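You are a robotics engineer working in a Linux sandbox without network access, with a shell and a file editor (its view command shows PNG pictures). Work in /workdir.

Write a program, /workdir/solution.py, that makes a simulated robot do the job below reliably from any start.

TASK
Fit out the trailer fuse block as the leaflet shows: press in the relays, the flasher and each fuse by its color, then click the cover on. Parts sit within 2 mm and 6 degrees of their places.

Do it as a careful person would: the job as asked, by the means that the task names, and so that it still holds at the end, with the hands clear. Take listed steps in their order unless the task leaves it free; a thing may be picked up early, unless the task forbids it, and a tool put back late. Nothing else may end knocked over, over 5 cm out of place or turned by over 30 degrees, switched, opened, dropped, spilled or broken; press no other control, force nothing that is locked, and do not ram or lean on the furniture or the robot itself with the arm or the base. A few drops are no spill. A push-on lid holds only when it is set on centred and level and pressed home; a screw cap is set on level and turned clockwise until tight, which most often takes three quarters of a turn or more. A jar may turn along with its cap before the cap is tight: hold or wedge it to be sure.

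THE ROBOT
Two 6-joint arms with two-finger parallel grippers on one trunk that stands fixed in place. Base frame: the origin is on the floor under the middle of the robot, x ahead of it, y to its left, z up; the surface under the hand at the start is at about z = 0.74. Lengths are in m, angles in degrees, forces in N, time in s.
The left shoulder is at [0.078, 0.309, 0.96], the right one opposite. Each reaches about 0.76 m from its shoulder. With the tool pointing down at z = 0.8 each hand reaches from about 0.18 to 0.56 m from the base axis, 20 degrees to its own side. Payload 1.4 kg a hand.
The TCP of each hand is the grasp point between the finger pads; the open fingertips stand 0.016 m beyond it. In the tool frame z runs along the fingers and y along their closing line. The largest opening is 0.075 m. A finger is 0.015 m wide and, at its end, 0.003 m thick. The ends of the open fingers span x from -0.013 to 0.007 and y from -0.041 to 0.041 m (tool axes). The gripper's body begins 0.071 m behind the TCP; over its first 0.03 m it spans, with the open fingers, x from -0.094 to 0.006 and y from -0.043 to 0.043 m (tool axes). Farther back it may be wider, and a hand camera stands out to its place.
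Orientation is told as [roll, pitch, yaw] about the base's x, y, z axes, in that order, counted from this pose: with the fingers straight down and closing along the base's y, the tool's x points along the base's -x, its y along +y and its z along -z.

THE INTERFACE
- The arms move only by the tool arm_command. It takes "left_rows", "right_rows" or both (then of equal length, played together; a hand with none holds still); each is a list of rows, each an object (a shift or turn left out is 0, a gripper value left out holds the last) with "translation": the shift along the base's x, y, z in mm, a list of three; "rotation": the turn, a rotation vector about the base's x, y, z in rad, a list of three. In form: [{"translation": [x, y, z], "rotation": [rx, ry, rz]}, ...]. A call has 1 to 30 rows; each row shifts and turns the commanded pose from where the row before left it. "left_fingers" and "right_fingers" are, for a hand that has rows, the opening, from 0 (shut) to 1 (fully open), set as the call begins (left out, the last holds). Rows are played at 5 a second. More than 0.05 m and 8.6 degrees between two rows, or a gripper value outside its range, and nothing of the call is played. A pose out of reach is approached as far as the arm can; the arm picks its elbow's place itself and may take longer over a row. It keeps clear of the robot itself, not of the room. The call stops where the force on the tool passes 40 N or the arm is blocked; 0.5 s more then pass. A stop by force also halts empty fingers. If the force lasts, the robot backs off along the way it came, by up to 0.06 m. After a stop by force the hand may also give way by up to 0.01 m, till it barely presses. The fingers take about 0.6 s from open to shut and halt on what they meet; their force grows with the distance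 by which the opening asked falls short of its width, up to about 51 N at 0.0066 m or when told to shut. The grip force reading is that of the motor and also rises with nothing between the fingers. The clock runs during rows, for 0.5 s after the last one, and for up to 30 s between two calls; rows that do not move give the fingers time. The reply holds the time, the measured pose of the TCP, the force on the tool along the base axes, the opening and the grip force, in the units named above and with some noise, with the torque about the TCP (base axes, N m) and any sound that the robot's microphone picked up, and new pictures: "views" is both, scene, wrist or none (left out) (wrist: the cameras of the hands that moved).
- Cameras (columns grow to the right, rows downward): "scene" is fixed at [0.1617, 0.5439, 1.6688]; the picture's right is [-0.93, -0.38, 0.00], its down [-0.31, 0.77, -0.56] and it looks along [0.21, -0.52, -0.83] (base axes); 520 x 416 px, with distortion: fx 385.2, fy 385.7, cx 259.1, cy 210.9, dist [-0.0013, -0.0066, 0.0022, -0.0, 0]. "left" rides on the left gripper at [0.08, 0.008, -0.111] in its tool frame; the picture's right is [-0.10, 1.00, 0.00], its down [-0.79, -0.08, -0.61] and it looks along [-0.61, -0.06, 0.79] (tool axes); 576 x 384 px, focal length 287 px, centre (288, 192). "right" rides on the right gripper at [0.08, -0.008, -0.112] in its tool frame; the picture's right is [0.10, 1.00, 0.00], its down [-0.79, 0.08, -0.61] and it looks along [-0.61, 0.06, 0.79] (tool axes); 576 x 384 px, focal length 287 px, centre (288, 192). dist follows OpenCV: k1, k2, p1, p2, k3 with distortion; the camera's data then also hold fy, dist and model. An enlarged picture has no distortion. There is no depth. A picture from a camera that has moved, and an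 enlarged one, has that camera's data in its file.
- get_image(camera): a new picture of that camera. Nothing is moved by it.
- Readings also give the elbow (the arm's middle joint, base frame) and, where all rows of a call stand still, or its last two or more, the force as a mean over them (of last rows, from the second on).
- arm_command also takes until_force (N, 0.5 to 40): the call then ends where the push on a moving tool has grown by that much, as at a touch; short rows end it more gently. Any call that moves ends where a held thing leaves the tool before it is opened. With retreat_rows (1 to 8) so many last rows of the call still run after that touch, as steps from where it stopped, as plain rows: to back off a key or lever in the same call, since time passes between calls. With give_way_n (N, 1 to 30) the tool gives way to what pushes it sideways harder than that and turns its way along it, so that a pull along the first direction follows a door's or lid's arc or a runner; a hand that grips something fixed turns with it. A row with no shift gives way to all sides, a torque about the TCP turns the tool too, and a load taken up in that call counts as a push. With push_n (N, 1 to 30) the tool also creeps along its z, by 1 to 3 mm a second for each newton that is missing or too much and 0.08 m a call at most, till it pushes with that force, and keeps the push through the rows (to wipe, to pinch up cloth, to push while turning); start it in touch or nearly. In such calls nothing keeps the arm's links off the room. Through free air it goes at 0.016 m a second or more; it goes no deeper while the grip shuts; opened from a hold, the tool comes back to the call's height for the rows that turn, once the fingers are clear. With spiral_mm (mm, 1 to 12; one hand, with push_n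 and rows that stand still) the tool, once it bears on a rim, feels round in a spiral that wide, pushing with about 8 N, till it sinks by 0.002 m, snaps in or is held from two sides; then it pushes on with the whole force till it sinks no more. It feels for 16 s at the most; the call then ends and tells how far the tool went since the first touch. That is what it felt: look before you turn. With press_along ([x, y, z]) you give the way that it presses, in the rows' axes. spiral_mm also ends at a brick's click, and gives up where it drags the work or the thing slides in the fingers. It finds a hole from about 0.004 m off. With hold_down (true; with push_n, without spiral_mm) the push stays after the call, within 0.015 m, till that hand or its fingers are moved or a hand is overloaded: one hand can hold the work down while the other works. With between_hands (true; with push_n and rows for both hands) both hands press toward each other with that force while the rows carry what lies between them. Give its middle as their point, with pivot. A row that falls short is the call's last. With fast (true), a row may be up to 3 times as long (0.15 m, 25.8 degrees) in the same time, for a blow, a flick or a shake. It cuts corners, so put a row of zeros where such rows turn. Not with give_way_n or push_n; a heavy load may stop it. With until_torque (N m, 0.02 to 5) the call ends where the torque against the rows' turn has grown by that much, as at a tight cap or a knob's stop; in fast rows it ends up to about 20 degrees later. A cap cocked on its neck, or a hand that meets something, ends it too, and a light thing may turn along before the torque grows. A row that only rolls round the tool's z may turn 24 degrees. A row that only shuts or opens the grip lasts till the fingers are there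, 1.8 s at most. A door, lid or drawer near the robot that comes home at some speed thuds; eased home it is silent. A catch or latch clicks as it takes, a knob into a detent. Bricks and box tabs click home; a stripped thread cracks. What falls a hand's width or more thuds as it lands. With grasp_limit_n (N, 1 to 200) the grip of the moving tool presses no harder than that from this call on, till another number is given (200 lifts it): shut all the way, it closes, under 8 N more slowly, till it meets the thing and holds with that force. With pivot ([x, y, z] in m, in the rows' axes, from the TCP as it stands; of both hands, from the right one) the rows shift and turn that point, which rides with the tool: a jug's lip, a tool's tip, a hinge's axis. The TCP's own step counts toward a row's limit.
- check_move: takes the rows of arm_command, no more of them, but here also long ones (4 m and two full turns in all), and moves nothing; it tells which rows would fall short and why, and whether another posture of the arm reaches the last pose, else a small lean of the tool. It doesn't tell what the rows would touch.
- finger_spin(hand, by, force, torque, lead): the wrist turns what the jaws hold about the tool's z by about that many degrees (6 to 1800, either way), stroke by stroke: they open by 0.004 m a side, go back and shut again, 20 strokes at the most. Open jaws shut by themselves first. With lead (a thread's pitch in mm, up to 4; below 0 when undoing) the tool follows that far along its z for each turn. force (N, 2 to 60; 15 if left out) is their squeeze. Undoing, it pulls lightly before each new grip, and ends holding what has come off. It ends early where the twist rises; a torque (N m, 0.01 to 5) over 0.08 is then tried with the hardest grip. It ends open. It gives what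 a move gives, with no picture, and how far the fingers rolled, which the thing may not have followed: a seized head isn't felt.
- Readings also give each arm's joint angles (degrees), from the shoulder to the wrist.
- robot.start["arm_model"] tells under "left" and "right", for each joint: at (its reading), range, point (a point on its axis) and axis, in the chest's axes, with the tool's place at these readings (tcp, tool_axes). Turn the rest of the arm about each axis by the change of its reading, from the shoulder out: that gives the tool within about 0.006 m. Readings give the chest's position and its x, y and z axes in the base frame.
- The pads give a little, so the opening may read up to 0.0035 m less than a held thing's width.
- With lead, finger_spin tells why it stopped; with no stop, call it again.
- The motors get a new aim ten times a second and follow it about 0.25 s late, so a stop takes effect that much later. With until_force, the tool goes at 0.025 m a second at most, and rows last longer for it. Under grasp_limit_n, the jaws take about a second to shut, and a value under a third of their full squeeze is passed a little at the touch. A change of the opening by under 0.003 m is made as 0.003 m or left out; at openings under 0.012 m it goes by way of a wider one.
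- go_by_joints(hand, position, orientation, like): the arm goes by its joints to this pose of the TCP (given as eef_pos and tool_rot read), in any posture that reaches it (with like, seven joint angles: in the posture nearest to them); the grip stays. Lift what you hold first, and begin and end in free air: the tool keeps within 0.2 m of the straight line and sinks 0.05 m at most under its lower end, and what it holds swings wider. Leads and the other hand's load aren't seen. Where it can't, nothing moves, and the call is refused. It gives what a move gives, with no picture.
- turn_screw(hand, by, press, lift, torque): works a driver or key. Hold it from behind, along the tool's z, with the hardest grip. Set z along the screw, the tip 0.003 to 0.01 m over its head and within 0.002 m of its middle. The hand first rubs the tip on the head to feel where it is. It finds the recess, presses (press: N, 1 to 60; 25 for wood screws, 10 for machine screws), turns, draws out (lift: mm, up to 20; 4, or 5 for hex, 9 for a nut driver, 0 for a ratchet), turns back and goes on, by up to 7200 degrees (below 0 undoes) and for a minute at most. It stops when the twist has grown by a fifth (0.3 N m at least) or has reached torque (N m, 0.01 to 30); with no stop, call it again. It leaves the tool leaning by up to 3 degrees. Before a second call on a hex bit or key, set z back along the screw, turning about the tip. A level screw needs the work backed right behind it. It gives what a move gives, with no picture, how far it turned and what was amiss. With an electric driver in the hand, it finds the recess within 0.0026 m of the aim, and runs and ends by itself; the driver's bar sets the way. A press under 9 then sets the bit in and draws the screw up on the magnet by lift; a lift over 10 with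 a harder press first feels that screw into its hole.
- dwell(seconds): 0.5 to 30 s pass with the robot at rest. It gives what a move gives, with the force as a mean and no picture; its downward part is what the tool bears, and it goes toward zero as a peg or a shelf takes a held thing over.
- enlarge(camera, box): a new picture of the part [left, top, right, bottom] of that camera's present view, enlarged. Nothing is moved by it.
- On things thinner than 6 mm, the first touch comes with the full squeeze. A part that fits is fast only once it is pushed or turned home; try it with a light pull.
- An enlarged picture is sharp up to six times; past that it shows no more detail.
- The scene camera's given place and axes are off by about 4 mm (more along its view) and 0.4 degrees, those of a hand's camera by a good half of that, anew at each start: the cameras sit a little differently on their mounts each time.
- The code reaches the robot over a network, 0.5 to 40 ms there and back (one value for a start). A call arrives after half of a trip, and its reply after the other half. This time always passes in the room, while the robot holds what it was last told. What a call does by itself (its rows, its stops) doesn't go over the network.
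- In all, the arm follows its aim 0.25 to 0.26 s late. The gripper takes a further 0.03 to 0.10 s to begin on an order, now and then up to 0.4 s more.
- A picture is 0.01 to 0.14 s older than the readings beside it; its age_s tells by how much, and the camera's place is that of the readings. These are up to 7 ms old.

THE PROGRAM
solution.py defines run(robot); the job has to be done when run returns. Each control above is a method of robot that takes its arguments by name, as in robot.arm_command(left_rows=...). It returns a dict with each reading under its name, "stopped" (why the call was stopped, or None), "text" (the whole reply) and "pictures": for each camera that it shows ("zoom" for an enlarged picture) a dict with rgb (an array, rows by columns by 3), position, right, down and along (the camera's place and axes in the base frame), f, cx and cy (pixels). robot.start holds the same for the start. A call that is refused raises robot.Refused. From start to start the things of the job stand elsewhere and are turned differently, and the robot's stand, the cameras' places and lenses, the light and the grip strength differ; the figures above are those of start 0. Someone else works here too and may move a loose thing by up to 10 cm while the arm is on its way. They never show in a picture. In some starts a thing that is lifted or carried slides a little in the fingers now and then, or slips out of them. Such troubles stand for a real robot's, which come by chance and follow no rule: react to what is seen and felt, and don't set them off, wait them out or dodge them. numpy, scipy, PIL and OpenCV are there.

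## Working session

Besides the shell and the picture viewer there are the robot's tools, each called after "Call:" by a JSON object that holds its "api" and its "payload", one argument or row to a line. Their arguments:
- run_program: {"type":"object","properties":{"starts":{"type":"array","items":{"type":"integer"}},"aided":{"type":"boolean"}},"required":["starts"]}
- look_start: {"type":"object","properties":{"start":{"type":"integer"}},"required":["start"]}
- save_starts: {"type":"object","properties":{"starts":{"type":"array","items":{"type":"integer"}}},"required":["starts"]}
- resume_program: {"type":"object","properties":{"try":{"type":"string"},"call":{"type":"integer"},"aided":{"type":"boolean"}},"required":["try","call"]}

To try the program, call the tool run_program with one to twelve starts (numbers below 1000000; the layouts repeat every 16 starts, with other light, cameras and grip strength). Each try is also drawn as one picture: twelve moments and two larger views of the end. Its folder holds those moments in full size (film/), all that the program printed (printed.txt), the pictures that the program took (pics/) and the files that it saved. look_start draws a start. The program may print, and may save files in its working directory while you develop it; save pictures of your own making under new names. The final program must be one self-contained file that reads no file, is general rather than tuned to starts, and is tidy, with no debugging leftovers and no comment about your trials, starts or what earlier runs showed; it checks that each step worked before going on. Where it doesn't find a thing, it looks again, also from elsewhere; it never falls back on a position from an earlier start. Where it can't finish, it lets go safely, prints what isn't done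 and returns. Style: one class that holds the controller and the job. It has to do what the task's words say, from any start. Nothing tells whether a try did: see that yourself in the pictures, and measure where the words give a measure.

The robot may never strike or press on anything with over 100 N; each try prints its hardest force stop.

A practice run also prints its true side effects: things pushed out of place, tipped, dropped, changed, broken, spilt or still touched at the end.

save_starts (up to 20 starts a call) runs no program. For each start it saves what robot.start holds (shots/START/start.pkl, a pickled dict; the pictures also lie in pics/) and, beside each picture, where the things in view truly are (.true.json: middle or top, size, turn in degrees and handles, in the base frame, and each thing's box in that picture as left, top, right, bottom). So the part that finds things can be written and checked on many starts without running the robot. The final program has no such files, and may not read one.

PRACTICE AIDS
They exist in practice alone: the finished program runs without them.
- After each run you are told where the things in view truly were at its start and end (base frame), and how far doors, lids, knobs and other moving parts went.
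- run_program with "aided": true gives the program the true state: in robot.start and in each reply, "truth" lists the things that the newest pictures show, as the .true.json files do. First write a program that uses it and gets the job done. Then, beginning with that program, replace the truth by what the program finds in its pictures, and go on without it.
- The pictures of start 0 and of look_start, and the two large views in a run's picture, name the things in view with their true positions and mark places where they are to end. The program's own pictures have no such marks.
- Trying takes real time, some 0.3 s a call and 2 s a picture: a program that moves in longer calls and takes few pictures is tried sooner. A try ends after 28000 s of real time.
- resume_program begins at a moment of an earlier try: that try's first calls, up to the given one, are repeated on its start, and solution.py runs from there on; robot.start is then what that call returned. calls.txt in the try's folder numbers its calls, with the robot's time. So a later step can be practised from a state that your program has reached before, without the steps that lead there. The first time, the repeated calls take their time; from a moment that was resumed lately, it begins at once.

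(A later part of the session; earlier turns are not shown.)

```bash
cd /workdir && cat src/m_core.py
```

```text
# ---------------------------------------------------------------- the job

OTHER = {"left": "right", "right": "left"}
REST = {hand: tool_pose((0.29, -0.3 * SIDE[hand], 0.95)) for hand in HANDS}
AWAY = {hand: tool_pose((0.24, -0.46 * SIDE[hand], 0.96), -40 * SIDE[hand]) for hand in HANDS}
USUAL_POSTURE = np.array([25, 35, 95, 50, 90, 25.0])
FUSE_SLOTS = ("yellow", "green", "red", "orange", "blue", "purple")     # from left to right
CONVINCING = 0.33                                                       # the rating from which a fit is believed
STAGING = 9                                                             # the cost of setting a part down on its way
PUSHES = ((10, 0), (13, 0), (16, 0), (19, 0), (19, 4), (19, -8), (22, 11), (22, -14), (25, 7))      # N, degrees
COVER_PUSHES = [(force, 0) for force in range(10, 32, 3)]
Setback = InterruptedError


def need(done, failure):
    if not done:
        raise Setback(failure)


def parts_list():
    """The parts in the leaflet's order, each with its seat in the block's frame."""
    rows = [("left relay", RELAY, None, RELAY_ROW, RELAY_SPACING), ("right relay", RELAY, None, RELAY_ROW, -RELAY_SPACING),
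            ("flasher", FLASHER, None, RELAY_ROW, 0)]
    rows += [(f"{colour} fuse", FUSE, colour, FUSE_ROW, (2.5 - FUSE_SLOTS.index(colour)) * FUSE_PITCH)
             for colour in ("red", "green", "yellow", "purple", "blue", "orange")]
    return [SimpleNamespace(name=name, shape=shape, colour=colour, seat=shift(x * MM, y * MM), pose=None, last_seen=None,
                            seated=False, daring=0.0, misses=np.zeros(len(shape.grasps.costs)))
            for name, shape, colour, x, y in rows + [("cover", COVER, None, 0.8, 0)]]


FILLING = solids([(material, np.array(corners) + part.seat[:3, 3] / MM)
                  for part in parts_list()[:-1] for material, corners in part.shape.pieces[:2]], spacing=3)


class FuseBlockJob:
    """Controller and job. Poses are 4 x 4 matrices in the base frame, corrected by the calibration."""

    def __init__(self, robot):
        self.robot = robot
        self.readings = {}
        self.arms = {hand: SimpleNamespace(
            motors=None, aim=None, trend=np.zeros(6), friction=np.array([FRICTION, FRICTION]),
            offsets=np.zeros(6), base=np.zeros(3), mount=nominal_mount(hand), fingertips=None, white=np.full(3, 150.0),
            load=None, held=None, taken=None, width=None, refusals=0)
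            for hand in HANDS}
        self.play, self.snapped = PLAY, False
        self.block = self.leaflet = None
        self.sightings, self.racks, self.parts = [], [], parts_list()
        self.note(robot.start)

    # ------------------------------------------------------------ readings

    def note(self, reply):
        self.readings.update(reply)
        self.snapped |= any("heard" in line and ("snap" in line or "click" in line)
                            for line in reply.get("text", "").splitlines())
        if "heard" in reply.get("text", ""): self.trace([l for l in reply["text"].splitlines() if "heard" in l])  # trace
        for hand, arm in self.arms.items():
            turned = Rotation.from_euler("xyz", self.readings[f"{hand}_tool_rot"], degrees=True).as_matrix()
            motors = inverse(hand, pose(turned, self.readings[f"{hand}_eef_pos"]) @ DOWN)
            told = np.delete(self.readings[f"{hand}_joint angles"], 2)
            motors = np.where(abs(motors - told) < 0.3, (motors + told) / 2, told)
            if arm.motors is not None:
                moved = motors - arm.motors
                arm.trend = np.clip(arm.trend + np.where(abs(moved) > 0.09, moved / 0.125, 0), -1, 1)
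            arm.motors = motors
        return reply

    def links(self, hand):
        arm = self.arms[hand]
        sag, side = give(hand, arm.motors, arm.trend)
        return arm.motors + arm.offsets + sag + self.play * side

    def pose_at(self, hand, links):
        return shift(*self.arms[hand].base) @ forward(hand, links)

    def solve(self, hand, poses):
        return inverse(hand, shift(*-self.arms[hand].base) @ poses)

    def tool(self, hand):
        return self.pose_at(hand, self.links(hand))

    def gap(self, hand):
        return self.readings[f"{hand}_finger_gap"]

    def force(self, hand):
        return np.array(self.readings[f"{hand}_wrist_force"])

    def look(self, hand, point=None, zoom=1.0):
        """A picture from a hand's camera, enlarged about a point if zoom is over 1."""
        arm, other = self.arms[hand], self.arms[OTHER[hand]]
        for _ in range(4):
            before = arm.motors
            if zoom > 1:
                wide = SimpleNamespace(camera=self.tool(hand) @ arm.mount, f=FOCAL, centre=PICTURE / 2)
                size = (PICTURE / zoom).astype(int)
                corner = np.clip(project(wide, point) - size / 2, 0, PICTURE - size).astype(int)
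                reply = self.robot.enlarge(camera=hand, box=[int(v) for v in (*corner, *(corner + size))])
            else:
                reply = self.robot.get_image(camera=hand)
            picture = self.note(reply)["pictures"]["zoom" if zoom > 1 else hand]
            if abs(arm.motors - before).max() < 0.5:
                break
            self.trace("still moving", (arm.motors - before).round(2))
        tools = {h: self.tool(h) for h in HANDS}
        if other.load and not arm.load:
            tools[OTHER[hand]] = other.load.pose @ inv(other.held)
        screens = [(tools[h] @ shift(y=side * self.gap(h) / 2), FINGERS[side]) for h in HANDS for side in (-1, 1)]
        return SimpleNamespace(hand=hand, tool=tools[hand], camera=tools[hand] @ arm.mount, motors=arm.motors,
                               trend=arm.trend, white=arm.white, tops=[], rgb=picture["rgb"], f=picture["f"],
                               centre=np.array([picture["cx"], picture["cy"]]) - 0.5,
                               screens=screens + [(T, GRIPPER) for T in tools.values()])

    # ------------------------------------------------------------ motion

    def motors_for(self, hand, links, trend=0.0):
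        sag, side = give(hand, links, trend)
        return links - self.arms[hand].offsets - sag - self.play * side

    def lead(self, hand, links, way):
        """How far the aims have to be ahead of the joints to keep them turning this way (-1 to 1)."""
        return way * (np.where(way > 0, *self.arms[hand].friction[::-1]) + DRAG * abs(weight_on(hand, links)))

    def anchor(self, hand):
        """Sets the arm's aim to where it stands, so that the aim is known."""
        arm = self.arms[hand]
        motors = np.clip(arm.motors, LOWEST, HIGHEST)
        T = forward(hand, motors)
        angles = Rotation.from_matrix((T @ DOWN)[:3, :3]).as_euler("xyz", degrees=True)
        self.note(self.robot.go_by_joints(hand=hand, position=T[:3, 3].tolist(), orientation=angles.tolist()))
        arm.aim = motors

    def send(self, hand, aims, opening=None, **options):
        """Plays joint aims, one to a row. False if the arm was stopped or fell short; both arms then lose their aims."""
        arm = self.arms[hand]
        if arm.aim is None:
            self.anchor(hand)
        if opening is not None:
            options[f"{hand}_fingers"] = float(np.clip(opening / WIDEST, 0, 1))
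        aims = np.clip(aims, LOWEST + 0.3, HIGHEST - 0.3)
        rows, last = [], forward(hand, arm.aim)
        for T in (forward(hand, aim) for aim in aims):
            move, turning = T[:3, 3] - last[:3, 3], rotvec(T[:3, :3] @ last[:3, :3].T)
            pieces = int(max(np.linalg.norm(move) / 0.049, np.linalg.norm(turning) / np.radians(8.5))) + 1
            rows += [{"translation": (move / pieces / MM).tolist(), "rotation": (turning / pieces).tolist()}] * pieces
            last = T
        for first in range(0, len(rows), 30):
            try:
                reply = self.note(self.robot.arm_command(**{f"{hand}_rows": rows[first:first + 30]}, **options))
            except self.robot.Refused as refusal:
                reply = {"stopped": refusal, "text": ""}
            options.pop(f"{hand}_fingers", None)
            if reply["stopped"] or "short" in reply["text"]:
                self.trace("stopped", hand, reply["stopped"], [l for l in reply["text"].split("\n") if "short" in l])
                arm.aim = self.arms[OTHER[hand]].aim = None
                return False
        arm.aim = aims[-1]
        return True

    def follow(self, hand, path, **options):
        """Leads the links along a path of joint angles, each aim ahead of its joint by the friction."""
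        arm = self.arms[hand]
        last, trend, aims = self.links(hand), arm.trend, []
        final = path[-1] - np.vstack([last, path])[-2]
        fast = int(abs(final).max() > 4)
        for links in [*path[:-1], *(path[-1] - np.outer((0.4, 0.12, 0) if fast else (0,), final))]:
            way = np.clip((links - last) / 0.04, -1, 1)
            trend = np.clip(trend + (links - last) / 0.125, -1, 1)
            aims.append(self.motors_for(hand, links, trend) + self.lead(hand, links, way))
            last = links
        return self.send(hand, aims + aims[-1:] * fast, **options)

    def line(self, hand, start, goal, pace=0.03, turning=7.0):
        """Joint angles along a straight way, a row's worth apart."""
        count = int(max(np.linalg.norm(goal[:3, 3] - start[:3, 3]) / pace, angle_between(start, goal) / turning)) + 1
        return self.solve(hand, np.array([between(start, goal, (k + 1) / count) for k in range(count)]))

    def swing(self, hand, start, goal):
        """Joint angles along the way on which all joints turn evenly."""
        first, last = self.solve(hand, start), self.solve(hand, goal)
        fine = np.linspace(first, last, 13)
        poses = [forward(hand, q) for q in fine]
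        count = max(max(np.linalg.norm(a[:3, 3] - b[:3, 3]) / 0.042, angle_between(a, b) / 7.5)
                    for a, b in zip(poses, poses[1:])) * 12
        return np.linspace(first, last, int(max(count, abs(last - first).max() / 12)) + 2)[1:]

    def glide(self, hand, goal, pace=0.02, **options):
        path = self.line(hand, self.tool(hand), goal, pace)
        return not np.isnan(path).any() and self.follow(hand, path, **options)

    def nudge(self, hand, goal, free=True):
        """One small step to a pose. In free air, what the joints fall short by tells their friction."""
        arm = self.arms[hand]
        if arm.aim is None:
            self.anchor(hand)
        wanted = self.solve(hand, goal) - self.links(hand)
        if np.isnan(wanted).any():
            return False
        way = np.sign(wanted) * (abs(wanted) > 0.07)
        slack = self.play * (way - arm.trend) * abs(way) * [1, 0, 0, 0, 0.5, 1]
        lead = self.lead(hand, arm.motors, way)
        aim = np.where(way != 0, arm.motors + wanted + slack + lead, arm.aim)
        if not self.send(hand, [aim]):
            return False
        self.trace("  nudge", hand, wanted.round(2), "left", (self.solve(hand, goal) - self.links(hand)).round(2),
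                   "lag", (aim - arm.motors).round(2))
        for j in np.flatnonzero(way * free):
            friction = arm.friction[int(way[j] > 0)]
            friction[j] = np.clip(friction[j] + 0.45 * way[j] * (aim - arm.motors - lead)[j], FRICTION[j] - 0.8, FRICTION[j] + 1.2)
        return True

    def close_in(self, hand, goal, back, distance, tolerance, tries, free=True):
        """Nudges the fingers' ends to a distance from a pose, along back. Gives how far aside and short they stay."""
        aside = short = np.inf
        for _ in range(tries):
            if not self.nudge(hand, shift(*back * distance) @ goal, free):
                return np.inf, np.inf
            miss = at(self.tool(hand), TIP) - at(goal, TIP) - back * distance
            aside, short = np.linalg.norm(np.cross(miss, back)), abs(miss @ back)
            self.trace("approach", hand, round(distance, 3), (miss / MM).round(1))
            if aside < tolerance and (distance or short < tolerance):
                break
        return aside, short

    def travel(self, hand, goal, opening=None, beside=False):
        """Goes to a pose by the lowest way that keeps clear of the bench. The other arm makes room, unless beside."""
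        other, start, ends = OTHER[hand], self.tool(hand), np.array([self.links(hand), self.solve(hand, goal)])
        balls, boxes = self.loaded_hand(hand, max(self.gap(hand), opening or 0)), [CLUTTER] + self.obstacles()
        if joint_room(ends[1]) < 0:
            return False

        def apart(path):
            there = self.arm_balls(other, self.links(other), self.loaded_hand(other, self.gap(other)))
            return min(ball_distance(self.arm_balls(hand, q, balls), there) for q in path)

        def room_on(path):
            room = clearances(hand, np.array([self.pose_at(hand, q) for q in path]), balls, boxes).min(0)
            return np.r_[room, apart(path) - 0.008 if beside else 1]

        needed, ways = np.minimum(0.022, room_on(ends) - 0.002), []
        raised = [[shift(z=max(0, level - T[2, 3])) @ T for T in (start, goal)] for level in (0.85, 0.89, 0.94, 1.0)]
        for stops in [[]] + raised + [[raised[k][0], via[hand], raised[k][1]] for via in (REST, AWAY) for k in (0, 2)]:
            stops = [start] + [T for T in stops if joint_room(self.solve(hand, T)) > 1] + [goal]
            path = np.vstack([self.swing(hand, a, b) for a, b in zip(stops, stops[1:]) if not np.allclose(a, b)]
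                             or ends[1:])
            room = room_on(np.vstack([path, (path + np.vstack([ends[0], path[:-1]])) / 2]))
            ways.append(((room - needed).min(), (room >= np.minimum(needed, 0.006)).all(), path))
            if ways[-1][0] >= 0:
                break
        spare, passable, path = max(ways, key=lambda way: (way[1], way[0]))
        self.trace("travel", hand, goal[:3, 3].round(3), "ways", len(ways), "rows", len(path), "spare %.3f %.3f" % (spare, needed.min()), passable)
        if passable and not beside and apart(path) < 0.05:
            self.travel(other, AWAY[other], beside=True)
            passable = apart(path) > min(0.02, apart(ends[:1]) - 0.002)
        return passable and self.follow(hand, path, opening=opening)

    def loaded_hand(self, hand, gap):
        arm = self.arms[hand]
        return np.vstack([hand_balls(gap)] + ([moved(arm.held, part_balls(arm.load.shape))] if arm.load else []))

    def arm_balls(self, hand, links, balls):
        """Balls in the base frame that fill the arm's links, and then the hand's."""
        return moved(shift(*self.arms[hand].base), np.vstack([link_balls(hand, links), moved(forward(hand, links), balls)]))

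    # ------------------------------------------------------------ calibration

    def sight_block(self, view, span=0.04):
        """Finds the block in a view and keeps the sighting for the calibration."""
        fit = find_block(view, inv(view.camera) @ self.block, span)
        if fit:
            sag, side = give(view.hand, view.motors, view.trend)
            self.sightings.append(SimpleNamespace(hand=view.hand, fit=fit, links=view.motors + sag, side=side))
            self.calibrate()
        return fit

    def calibrate(self):
        """Fits the block's place, the backlash, the arms' errors and the cameras' mounts to all sightings."""
        slop = np.diag(np.r_[[0.7 * MM] * 3, [np.radians(0.15)] * 3] ** 2)
        whiten = [np.linalg.inv(np.linalg.cholesky(slop + s.fit.spread)) for s in self.sightings]
        per_arm = np.r_[0.4, 0.5, 0.5, 4, 4, 4, np.array([3, 4, 3, 1.7, 1.7, 3.5]) * MM, [np.radians(0.25)] * 3]
        doubt = np.r_[0.2, 0.2, 0.5 * MM, 5, 1, [0.4] * 6, per_arm, per_arm]
        usual = np.r_[self.block[:2, 3], TABLE_Z + BLOCK_HEIGHT, np.zeros(len(doubt) - 3)]

        def unpack(x):
            arms = {}
            for hand, y in zip(HANDS, x[11:].reshape(2, -1)):
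                drift = (forward(hand, USUAL_POSTURE + y[:6]) - forward(hand, USUAL_POSTURE))[:3, 3]
                arms[hand] = y[:6], y[6:9] - drift, nominal_mount(hand) @ twist(y[9:])
            return shift(*x[:3]) @ turn("z", x[3]), PLAY * np.exp(x[4] + x[5:11]), arms

        def misfit(x):
            block, play, arms = unpack(x)
            out = [(x - usual) / doubt]
            for s, W in zip(self.sightings, whiten):
                offsets, base, mount = arms[s.hand]
                camera = shift(*base) @ forward(s.hand, s.links + offsets + play * s.side) @ mount
                miss = W @ untwist(inv(camera @ s.fit.pose) @ block)
                out.append(miss / (1 + (miss / 3) ** 2) ** 0.25)
            for hand, arm in self.arms.items():
                if arm.fingertips is not None:
                    tips = at(inv(arms[hand][2]), FINGERTIPS)
                    out.append((tips[:, :2] / tips[:, 2:] - arm.fingertips).ravel() / 0.001)
            return np.concatenate(out)

        x = least_squares(misfit, usual, x_scale=np.minimum(doubt, np.r_[0.01, 0.01, doubt[2:]]), max_nfev=12).x
        self.block, self.play, arms = unpack(x)
        for hand, arm in self.arms.items():
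            arm.offsets, arm.base, arm.mount = arms[hand]
        self.trace("calibrated", x[:4], "rms %.2f" % misfit(x)[len(x):].std(), self.play.round(2), *[(y[:6].round(1), (y[6:12] / MM).round(1)) for y in x[11:].reshape(2, -1)])

    def view_pose(self, hand, target, distance, yaw, lean, side=0.0, row=100):
        """The tool's pose from which its camera sees the target at this distance, in this picture row."""
        T = turn("z", yaw) @ turn("x", side) @ tool_pose((0, 0, 0), 0, lean)
        ray = unit(np.array([0, (row - 192) / 287, 1]))
        return shift(*(target - at(T @ self.arms[hand].mount, ray * distance))) @ T

    def trace(self, *words):
        pass
```

```bash
cd /workdir && cat src/p_plan.py
```

```text
    # ------------------------------------------------------------ planning

    def stance_costs(self, hand, part, poses, widths):
        """For tool poses that hold the part: their costs, infinite if they can't be had, and the fingers' openings."""
        raised, boxes = shift(z=HOVER) @ poses, self.obstacles(but=part)
        costs = np.maximum(posture_costs(self.solve(hand, poses)), posture_costs(self.solve(hand, raised)))
        slack, openings = np.zeros(len(poses)), np.zeros(len(poses))
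        for width in np.unique(widths):
            index = np.flatnonzero(np.isfinite(costs) & (widths == width))
            index = index[clearance(hand, raised[index], hand_balls(width + 0.009), boxes) > 0.002 - part.daring]
            for margin in (0.007, 0.0045, 0.0025):
                room = clearances(hand, poses[index], hand_balls(width + 2 * margin), [TABLE] + boxes)
                free = np.minimum(room[:, 1:].min(1) + 2 * MM + part.daring, margin) * (room[:, 0] > 0.7 * MM)
                better = index[free > slack[index]]
                slack[better], openings[better] = free[free > slack[index]], width + 2 * margin
                index = index[free < margin]
        return np.where(slack > 0.5 * MM, costs + 0.007 / np.maximum(slack, 1e-4) - 1, np.inf), openings

    def grasp_costs(self, hand, part, place, only=True):
        """The costs and the openings of all grasps of the part, were it at this place."""
        grasps = part.shape.grasps
        index = np.flatnonzero(only & ((place @ grasps.poses)[:, 2, 2] < -0.45))
        costs, openings = np.full(len(grasps.costs), np.inf), grasps.widths + 0.009
        costs[index], openings[index] = self.stance_costs(hand, part, place @ grasps.poses[index], grasps.widths[index])
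        return costs + part.misses, openings

    def seat_costs(self, part):
        """What each grasp costs at the seat, where the camera has to see the pins and their slots."""
        grasps, costs = part.shape.grasps, []
        for seat in twins(part.shape, self.block @ part.seat):
            pins = np.tile(at(seat, [0, 0, 0.006]), (len(grasps.costs), 1))
            ways = unit((seat @ grasps.poses @ self.arms["right"].mount)[:, :3, 3] - pins)
            hidden = sum(pierced(body_of(one.shape) @ inv(one.pose), pins, ways) for one in self.parts if one.seated)
            costs.append(self.grasp_costs("right", part, seat, grasps.by_head)[0]
                         + (6 * hidden + 12 * np.maximum(0.3 - ways[:, 2], 0)) * (part.shape is not COVER))
        return grasps.costs + np.min(costs, axis=0)

    def giving_poses(self):
        """Poses of the left hand, over the middle of the bench, in which it may offer a part; with their costs."""
        poses = np.array([shift(x, y, z) @ turn("z", yaw) @ turn("y", lean) @ turn("x", roll) @ DOWN
                          for x, y, z, yaw, lean, roll in itertools.product(
                              np.arange(0.3, 0.5, 0.045), np.arange(-0.14, 0.13, 0.065), (0.84, 0.9),
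                              range(-180, 180, 15), range(-60, 61, 20), (-30, 0, 30))
                          if x > self.block[0, 3] - 0.19])
        costs = 3 * posture_costs(self.solve("left", poses)) + 10 * (poses[:, 2, 3] - 0.84)
        ok = costs < 2.5
        ok[ok] = clearance("left", poses[ok], hand_balls(0.045), [TABLE] + self.obstacles()) > 0.025
        return poses[ok], costs[ok]

    def plan_meeting(self, part, held, width, seat_costs, offers):
        """How the left hand, holding the part so, can give it to the right: (cost, its pose, the right's grasp)."""
        grasps, best, boxes = part.shape.grasps, (np.inf, None, None), [TABLE] + self.obstacles()
        giver = moved(inv(held), hand_balls(width))
        leaving = np.vstack([moved(inv(held) @ shift(z=-back), hand_balls(width + 0.012)) for back in (0, 0.008, 0.02)])
        for k in np.argsort(seat_costs)[:min(60, np.isfinite(seat_costs).sum())]:
            taker = hand_balls(grasps.widths[k] + 0.012)
            coming = np.vstack([moved(shift(z=back) @ grasps.poses[k], taker) for back in (0, 0.008, 0.02)])
            apart = min(ball_distance(giver, coming),
                        ball_distance(np.vstack([giver, leaving]), moved(grasps.poses[k], hand_balls(grasps.widths[k]))))
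            if seat_costs[k] > best[0] or apart < 2 * MM:
                continue
            ways = np.array([offers[0] @ held @ shift(z=back) @ grasps.poses[k] for back in (0, 2 * HOVER)])
            q = self.solve("right", ways)
            costs = seat_costs[k] + (0.005 / apart) ** 2 + offers[1] + 3 * posture_costs(q).max(0)
            index = np.argsort(costs)[:min(60, (costs < best[0]).sum())]
            for i in index[np.minimum(*(clearance("right", way[index], taker, boxes) for way in ways)) > 0.02]:
                left = self.arm_balls("left", self.solve("left", offers[0][i]), hand_balls(width))
                right = self.arm_balls("right", q[0, i], taker)
                if min(ball_distance(left[:LINK_BALLS], right), ball_distance(left, right[:LINK_BALLS])) > 0.025:
                    best = costs[i], offers[0][i], k
                    self.apart = apart  # trace
                    break
        return best

    def router(self, part):
        """A function that gives, for a place, the best (cost, hand, grasp, opening) that leads on to the seat."""
        grasps, seat_costs, meetings = part.shape.grasps, self.seat_costs(part), {}
        offers = None if part.shape is COVER else self.giving_poses()

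        def route(place):
            costs, openings = self.grasp_costs("right", part, place, np.isfinite(seat_costs))
            k = (costs + seat_costs).argmin()
            best = costs[k] + seat_costs[k], "right", k, openings[k]
            costs, openings = self.grasp_costs("left", part, place, offers is not None)
            costs += grasps.costs + 2
            for k in np.argsort(costs)[:8]:
                if costs[k] < best[0]:
                    if k not in meetings:
                        meetings[k] = self.plan_meeting(part, inv(grasps.poses[k]), grasps.widths[k], seat_costs, offers)[0]
                    best = min(best, (costs[k] + meetings[k], "left", k, openings[k]))
            return best
        return route

    def free_places(self, part):
        """A few points of the bench before the block, each well clear of all things."""
        grid = at(self.block, np.mgrid[-0.19:0.03:0.015, -0.3:0.41:0.015, -BLOCK_HEIGHT:0:1].reshape(3, -1).T)
        room = np.min([box_distance(one, grid) for one in self.obstacles(but=part)], axis=0)
        room = np.where(grid[:, 0] > 0.26, room - (0.08 if part.shape is COVER else 0), 0)
        places = []
        for wish in ((0.37, -0.02), (0.33, 0.12), (0.42, -0.14), (0.36, -0.3)):
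            merit = np.minimum(room, 0.06) - 0.15 * np.linalg.norm(grid[:, :2] - wish, axis=1) - (room < 0.032)
            if merit.max() > -0.5 and all(np.linalg.norm(grid[merit.argmax()] - place) > 0.03 for place in places):
                places.append(grid[merit.argmax()])
        return places

    def plan_staging(self, hand, part, held, width, route):
        """Where the hand can set the part down so that it gets on from there: (cost, place, opening)."""
        shape = part.shape
        rests = [resting(shape, attitude, 0) for attitude in attitudes(shape, whole=True) if steady(shape, attitude)]
        places = np.array([shift(*point) @ turn("z", yaw) @ rest for point in self.free_places(part)
                           for yaw in range(0, 360, 30) for rest in rests if (rest @ inv(held))[2, 2] < -0.45])
        if len(places) == 0:
            return np.inf, None, None
        poses = shift(z=MM) @ places @ inv(held)
        costs, openings = self.stance_costs(hand, part, poses, np.full(len(poses), width))
        costs += 2 * (1 + poses[:, 2, 2])
        costs[[clearance_of(shape, place, self.obstacles(but=part)) < 0.006 for place in places]] = np.inf
        index = np.flatnonzero(costs < min(costs.min() + 2, 99))
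        options = [(costs[k] + route(places[k])[0], k) for k in index[::len(index) // 40 + 1]]
        cost, k = min(options, default=(np.inf, 0))
        return cost, places[k], openings[k]

    def plan_laying(self, hand, part):
        """A free place where the hand can let go of the part just over the bench, however it then comes to lie."""
        arm = self.arms[hand]
        rests = [resting(part.shape, tool_pose((0, 0, 0), yaw, lean) @ pose(arm.held[:3, :3]), 0)
                 for yaw in range(0, 360, 30) for lean in (0, 20, 40)]
        places = np.array([shift(*point) @ rest for point in self.free_places(part) for rest in rests]).reshape(-1, 4, 4)
        costs, openings = self.stance_costs(hand, part, shift(z=2 * MM) @ places @ inv(arm.held),
                                            np.full(len(places), arm.width))
        need(np.isfinite(costs).any(), "there is no place to set it down")
        return places[costs.argmin()], openings[costs.argmin()]

    def plan_pick(self, part):
        """The best (cost, hand, grasp, opening) for a resting part, if need be only to set it down elsewhere."""
        grasps, route = part.shape.grasps, self.router(part)
        best = route(part.pose)
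        for hand in HANDS if best[0] > STAGING else ():
            costs, openings = self.grasp_costs(hand, part, part.pose)
            costs += np.minimum(grasps.costs, 2 + 0.3 * grasps.costs) + STAGING - 4
            for k in np.argsort(costs)[:3]:
                if costs[k] + 4 < best[0]:
                    onward = self.plan_staging(hand, part, inv(grasps.poses[k]), grasps.widths[k], route)[0]
                    best = min(best, (costs[k] + onward, hand, k, openings[k]))
        return best
```

```bash
cd /workdir && cat src/q_act.py
```

```text
    # ------------------------------------------------------------ taking and giving

    def sight(self, hand, part, doubt, reach):
        """Corrects the pose of a part that the hand is about to take. False if the picture doesn't show it there."""
        view = self.look_for(hand, part, at(part.pose, part.shape.middle), reach)
        fit = track(view, part, part.pose, with_roll(part.shape, in_frame(part.pose, doubt)), reach)
        self.trace("sight", part.name, hand, fit and (round(fit.rating, 2), mm(inv(part.pose) @ fit.pose)))
        if reach > 0.01 and not self.holder(part):
            middle = at(part.pose, part.shape.middle)
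            fresh = recognise(view, part, middle, reach)
            self.trace("  fresh", fresh and (round(fresh.rating, 2), mm(inv(part.pose) @ fresh.pose)))
            fit = fresh if fresh and (not fit or fresh.rating > fit.rating + 0.06) else fit
        view.fit = fit  # trace
        if not fit or fit.rating < 0.8 * CONVINCING:
            return False
        part.pose = min(twins(part.shape, fit.pose), key=lambda twin: angle_between(twin, part.pose))
        return True

    def holder(self, part):
        return next((hand for hand, arm in self.arms.items() if arm.load is part), None)

    def holds(self, hand):
        """Whether the fingers stand as far apart as they should on the hand's load."""
        return -0.0045 < self.gap(hand) - self.arms[hand].width < 0.0015

    def reach_round(self, hand, part, k, back):
        """From just off the part, leads the open fingers to its sides, against the direction back."""
        grasp, margin = part.shape.grasps.poses[k], (self.gap(hand) - part.shape.grasps.widths[k]) / 2
        entry = ((at(part.pose, part.shape.hull) - at(part.pose @ grasp, TIP)) @ back).max() + 0.003
        if not (self.glide(hand, shift(*back * (entry + 0.012)) @ part.pose @ grasp)
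                and self.sight(hand, part, doubt_of(2.5, 1.5), 0.005)):
            return False
        for _ in range(3):
            self.close_in(hand, part.pose @ grasp, back, entry + 0.006, 0, 1)
            self.close_in(hand, part.pose @ grasp, back, entry, 0.002, 2)
            self.sight(hand, part, doubt_of(1.5, 0.7), 0.004)
            if abs(at(inv(shift(*back * entry) @ part.pose @ grasp) @ self.tool(hand), TIP)[1]) < 0.7 * margin:
                break
        for distance in np.linspace(entry, 0, int(entry / 0.007) + 2)[1:-1]:
            self.close_in(hand, part.pose @ grasp, back, distance, 0.002, 2, distance > 0.003)
        return max(self.close_in(hand, part.pose @ grasp, back, 0, 0.0017, 3, free=False)) < 0.004

    def take(self, hand, part, k, back):
        """Closes in on the part against the direction back and grips it. False if that fails."""
        arm, grasps = self.arms[hand], part.shape.grasps
        if not self.reach_round(hand, part, k, back):
            return False
        held, opening = inv(self.tool(hand)) @ part.pose, self.gap(hand)
        arm.width = grasps.widths[k]
        self.send(hand, [arm.motors] * 3, 0)
        self.trace("shut", hand, self.gap(hand), "off", mm(held @ grasps.poses[k]))
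        if not self.holds(hand):
            self.send(hand, [arm.motors] * 2, opening)
            return False
        arm.load, arm.held, arm.refusals = part, squared_up(part.shape, held), 0
        arm.taken, part.daring = arm.held, 0.0
        return True

    def let_go(self, hand, opening, back):
        """Opens the fingers where they stand and draws them off along a direction."""
        arm = self.arms[hand]
        self.send(hand, [arm.motors])
        self.send(hand, [arm.motors] * 2, opening)
        arm.load = None
        self.withdraw(hand, back)

    def withdraw(self, hand, back, distance=HOVER):
        goal = shift(*back * distance) @ self.tool(hand)
        self.nudge(hand, between(self.tool(hand), goal, 0.006 / distance), free=False)
        return self.glide(hand, goal, 0.012)

    def check_hold(self, hand, block=None):
        """Makes sure that the load is still in the fingers, and sees how it sits there."""
        arm, part, tool = self.arms[hand], self.arms[hand].load, self.tool(hand)
        part.last_seen = tool[:3, 3]
        if self.gap(hand) < arm.width - 0.0045:
            arm.load = part.pose = None
            raise Setback("it slipped out of the fingers")
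        shape, expected = part.shape, tool @ arm.taken
        view = self.look_for(hand, part, at(tool @ arm.held, shape.middle), 0.008, block)
        fit, slid = (track(view, part, expected, with_roll(shape, in_frame(arm.taken, doubt)), reach) for doubt, reach in (
            (doubt_of((1.5, 0.5, 1.5), (0.7, 2, 0.7)), 0.003), (doubt_of((5, 0.6, 5), (1, 8, 1)), 0.007 if block is None else 0.006)))
        self.trace("hold", hand, *[f and (round(f.rating, 2), mm(inv(tool) @ f.pose @ inv(arm.taken) @ shift(*TIP) ) ) for f in (fit, slid)])
        if slid and slid.rating > max(CONVINCING, fit.rating + 0.08 if fit else 0):
            arm.taken, fit = inv(tool) @ slid.pose, slid
        view.fit = fit  # trace
        if fit and fit.rating > 0.6 * CONVINCING:
            arm.held = inv(tool) @ fit.pose

    def lift(self, hand, part, opening):
        """Lifts the gripped part. If it is wedged, rocks it under the pull, and lets go before the fingers slip off."""
        arm, start = self.arms[hand], self.tool(hand)

        def rise():
            return at(self.tool(hand), TIP)[2] - at(start, TIP)[2]

        self.withdraw(hand, UP)
        first, lying = rise(), start @ arm.held
        for _ in range(8):
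            self.trace("rise", round(rise(), 4), self.force(hand), self.gap(hand))
            if rise() > 0.6 * HOVER:
                return
            rocking = self.solve(hand, np.array([shift(z=HOVER) @ lying @ turn("x", angle) @ inv(arm.held)
                                                 for angle in (7, 12, 4, -4, -12, -12, -4, 4, 12, 12, 4, -4, -12, -12, -4, 0, 0)]))
            if rise() > first + 0.007 or np.isnan(rocking).any() or not self.follow(hand, rocking):
                break
        self.let_go(hand, opening, UP)
        raise Setback("it is wedged fast")

    def pick(self, part):
        """Takes a resting part with the hand and the grasp that suit it best. What fails is shunned from then on."""
        grasps = part.shape.grasps
        for _ in range(4):
            planned = part.pose = settled(part.shape, part.pose, self.tops())
            cost, hand, k, opening = self.plan_pick(part)
            self.trace("plan", part.name, round(cost, 1), hand, k, grasps.names[k], opening)
            if not np.isfinite(cost):
                part.pose, part.daring = None, min(part.daring + 0.002, 0.008)
                raise Setback("no grasp reaches it")
            if not self.travel(hand, shift(z=HOVER) @ planned @ grasps.poses[k], opening):
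                part.misses += likeness(grasps, k)
                raise Setback("the way to it is barred")
            if not self.sight(hand, part, doubt_of((8, 8, 4), (2, 2, 6)), 0.02):
                part.misses, part.pose = part.misses + 0.5 * likeness(grasps, k), None
                self.examine(part, at(planned, part.shape.middle))
                raise Setback("it isn't where it was seen")
            place = settled(part.shape, part.pose, self.tops())
            if (angle_between(planned, place) < 10 and np.linalg.norm((planned - place)[:3, 3]) < 0.015
                    and np.isfinite(self.grasp_costs(hand, part, place, np.arange(len(grasps.costs)) == k)[0][k])):
                if self.take(hand, part, k, UP):
                    return self.lift(hand, part, opening)
                part.misses += likeness(grasps, k)
                self.withdraw(hand, UP)
                raise Setback("the grasp missed")
            part.misses[k] += 0.3
        raise Setback("the pictures don't agree on how it lies")

    def hand_over(self, part, offer, k):
        """The left hand holds the part out, and the right one takes it by its head."""
        left, grasps = self.arms["left"], part.shape.grasps
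        need(self.travel("left", offer), "the left hand didn't get to the meeting")
        self.check_hold("left")
        planned = part.pose = self.tool("left") @ left.held
        back, start = planned[:3, 2], planned @ grasps.poses[k]
        part.misses[k] += 0.5
        need(self.travel("right", shift(*back * 2 * HOVER) @ start, grasps.widths[k] + 0.012, beside=True),
             "the right hand didn't get to the meeting")
        seen = self.glide("right", shift(*back * HOVER) @ start) and self.sight("right", part, doubt_of(6, 2.5), 0.015)
        spin = yaw_of(inv(planned) @ part.pose)
        if seen and abs(spin) > 12:
            left.held = left.taken = left.held @ turn("z", spin if part.shape is FLASHER else 90 * round(spin / 90))
        elif seen and self.take("right", part, k, back):
            part.misses[k] -= 0.5
            return self.let_go("left", left.width + 0.014, -self.tool("left")[:3, 2])
        self.glide("right", shift(*back * 2 * HOVER) @ start)
        raise Setback("the right hand couldn't take it")

    def set_down(self, hand, part, place, opening):
        """Lays the part on the bench, to take it anew."""
        arm = self.arms[hand]
        need(self.travel(hand, shift(z=HOVER) @ place @ inv(arm.held)), "the way to the free place is barred")
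        self.check_hold(hand)
        goal = place @ inv(arm.held)
        self.glide(hand, shift(z=0.016) @ goal, 0.012)
        for height in np.arange(0.01, -0.013, -0.003):
            self.nudge(hand, shift(z=height) @ goal, free=height > 0.005)
            above = at(self.tool(hand), TIP)[2] - at(goal, TIP)[2]
            self.trace("lower", round(height, 3), round(above, 4))
            if above - height > 0.0035 and height < 0:
                break
        part.pose, part.last_seen = place, place[:3, 3]
        self.let_go(hand, opening, UP)

    # ------------------------------------------------------------ pressing in

    def block_by_marks(self, view, block):
        """The block's pose from its labels and its open slots, or None."""
        arm, fits = self.arms["right"], []
        view.screens += [(block @ one.seat, planes) for one in self.parts if one.seated for planes in one.shape.planes[:2]]
        view.screens += [(view.tool @ arm.held, planes) for planes in (arm.load.shape.planes if arm.load else ())]
        for x, y in ((0, 0), (5, 0), (-5, 0), (0, 5), (0, -5), (10, 0), (-10, 0)):
            guess = block @ shift(x * MM, y * MM)
            visible = unhidden(view, at(guess, MARKS.points))
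            fit = fit_block(view, inv(view.camera) @ guess, visible=visible, tilt=0.012) if visible.sum() > 30 else None
            if (fit and fit.support > 0.45 * visible.sum()
                    and abs((inv(self.block) @ view.camera @ fit.pose)[1, 3]) < FUSE_PITCH * MM / 2):
                fits.append(fit)
                if fit.support > 0.8 * visible.sum():
                    break
        fit = max(fits, key=lambda one: one.support, default=None)
        self.trace("marks", len(fits), fit and (fit.support, fit.slots), visible.sum())
        return fit and view.camera @ fit.pose

    def block_by_filling(self, view, block):
        """The block's pose from the outlines of all its parts, or None."""
        arm = self.arms["right"]
        view.screens += [(view.tool @ arm.held, COVER.planes[1])] if arm.load else []
        starts = [match_outline(view, FILLING, [block], 0.015)[0][1], block]
        fits = [fit_shape(view, FILLING, start, doubt_of(8, 0.8), block, (3, 2, 1.5, 1)) for start in starts]
        fit = max(filter(None, fits), key=lambda one: one.hits.mean(), default=None)
        self.trace("filling", fit and (len(fit.hits), fit.hits.mean().round(2)))
        view.shape, view.fit = FILLING, fit  # trace
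        return fit.pose if fit and len(fit.hits) > 100 and fit.hits.mean() > 0.3 else None

    def sight_seat(self, part, block):
        """The block's pose from a close picture round the part's seat; the former one if that shows too little."""
        if part.shape is COVER:
            seen = self.block_by_filling(self.look("right", block[:3, 3], 1.25), block)
        else:
            seen = self.block_by_marks(self.look("right", at(block, part.seat[:3, 3] * [0.5, 0.85, 1] + [-0.02, 0, 0]), 1.7), block)
        self.trace("seat", seen is not None and mm(inv(block @ part.seat) @ seen @ part.seat))
        return block if seen is None else seen

    def over_seat(self, seat, height):
        """The tool's pose that puts the load's lowest point this high over the seat, with no needless turn."""
        arm, tool = self.arms["right"], self.tool("right")
        pins = arm.load.shape.pins
        ideal = seat @ shift(z=pins + height) @ inv(arm.held)
        if angle_between(tool, ideal) > (0.5 if arm.load.shape is COVER else 1.5):
            return ideal
        return shift(*at(seat, [0, 0, height]) - at(tool @ arm.held, [0, 0, -pins])) @ tool

    def pins_over(self, seat):
        """Where the middle of the load's lowest points is, in the seat's frame."""
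        arm = self.arms["right"]
        return at(inv(seat) @ self.tool("right") @ arm.held, [0, 0, -arm.load.shape.pins])

    def push(self, force, wiggle=0.0):
        """Presses the right hand's load straight down with about this force. True if it is heard to snap home.

        A wiggle turns it by so many degrees in the way in which it most easily sits askew in the fingers."""
        arm, tool = self.arms["right"], forward("right", self.arms["right"].motors)
        J = jacobian("right", arm.motors, at(tool @ arm.held, [0, 0, -arm.load.shape.pins]))
        turning = np.linalg.solve(J, np.r_[0, 0, 0, wiggle * (UP if arm.load.shape is FLASHER else tool[:3, 1])])
        way = np.degrees(np.linalg.solve(J, [0, 0, -MM, 0, 0, 0])) + turning
        lead = self.lead("right", arm.motors, np.clip(way / 0.01, -1, 1))
        self.send("right", [arm.motors + np.degrees(-J[2] * force / STIFFNESS) + turning + lead] * 2)
        self.trace("push", force, wiggle, self.force("right"), self.gap("right"), self.snapped)
        return self.snapped

    def enter(self, part, spin, block, offset):
        """Leads the pins into their slots. Gives the block's pose and whether they went in."""
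        arm = self.arms["right"]
        for _ in range(3):
            for heights in ((0.014,), (0.009, 0.005), (0.002,)):
                block = self.sight_seat(part, block) if heights[0] < 0.01 else block
                seat = shift(*offset) @ block @ part.seat @ spin
                for height in heights:
                    self.nudge("right", self.over_seat(seat, height))
                    self.trace("  pins", height, (self.pins_over(seat) / MM).round(1))
            if (abs(self.pins_over(seat)[:2]) < (0.003 if part.shape is FUSE else 0.002, 0.0018)).all():
                break
        for height in (-0.001, -0.004):
            self.nudge("right", self.over_seat(seat, height), free=False)
            self.trace("  pins", height, (self.pins_over(seat) / MM).round(1))
        if self.push(4) or self.push(7):
            return block, True
        block = self.sight_seat(part, block)
        self.check_hold("right", block)
        pins = self.pins_over(block @ part.seat @ spin)
        self.trace("entered?", (pins / MM).round(1))
        if pins[2] > -0.002:
            T = self.tool("right") @ arm.held
            ray = unit(at(T, [0, 0, -part.shape.pins]) - (self.tool("right") @ arm.mount)[:3, 3])
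            arm.held = arm.taken = inv(self.tool("right")) @ shift(*ray * np.clip(-pins[2] / ray[2], -0.002, 0.002)) @ T
        return block, pins[2] < -0.002

    def press_in(self, part, spin, opening):
        """Carries the part to its seat and presses it home."""
        arm, block = self.arms["right"], self.block
        hover, search, pushes = (0.06, 2.5 * MM, COVER_PUSHES) if part.shape is COVER else (0.035, 1.2 * MM, PUSHES)
        need(self.travel("right", self.over_seat(block @ part.seat @ spin, hover)), "the way to the block is barred")
        block = self.sight_seat(part, block)
        self.check_hold("right", block)
        for height in np.arange(hover - 0.008, 0.018, -0.007):
            self.nudge("right", self.over_seat(block @ part.seat @ spin, height))
        self.snapped = False
        for dither in (0, 0, 1, -1, 2, -2):
            block, entered = self.enter(part, spin, block, self.tool("right")[:3, 0] * [1, 1, 0] * dither * search)
            if entered:
                force = next((force for force, wiggle in pushes if self.push(force, wiggle)), None)
                if force:
                    self.push(min(force + 3, 31))
                    part.pose, part.seated = self.block @ part.seat, True
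                    self.let_go("right", opening, UP)
                    return self.check_seated(part, block)
            self.send("right", [arm.motors])
            self.glide("right", shift(z=0.02 - self.pins_over(block @ part.seat @ spin)[2]) @ self.tool("right"), 0.005)
            self.check_hold("right", block)
        arm.refusals += 1
        raise Setback("it doesn't go in")

    def check_seated(self, part, block):
        """Looks whether the part sits home in its seat; if two pictures deny it, it has to be taken again."""
        for back in (0.03, 0.02):
            tool = self.tool("right")
            self.travel("right", shift(*unit(tool[:3, 0] * [1, 1, 0]) * back) @ tool)
            block = self.sight_seat(part, block)
            seat = block @ part.seat
            view = self.look_for("right", part, at(seat, part.shape.middle), 0.008, block)
            fit = track(view, part, seat, doubt_of((0.7, 0.7, 4), 2), 0.006)
            view.fit = fit  # trace
            self.trace("seated?", part.name, fit and (round(fit.rating, 2), mm(inv(seat) @ fit.pose)))
            if not fit or fit.rating < CONVINCING or (inv(seat) @ fit.pose)[2, 3] < 0.003:
                return
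        part.pose, part.seated = self.block @ inv(block) @ fit.pose, False
        raise Setback("it stands proud of its seat")
```

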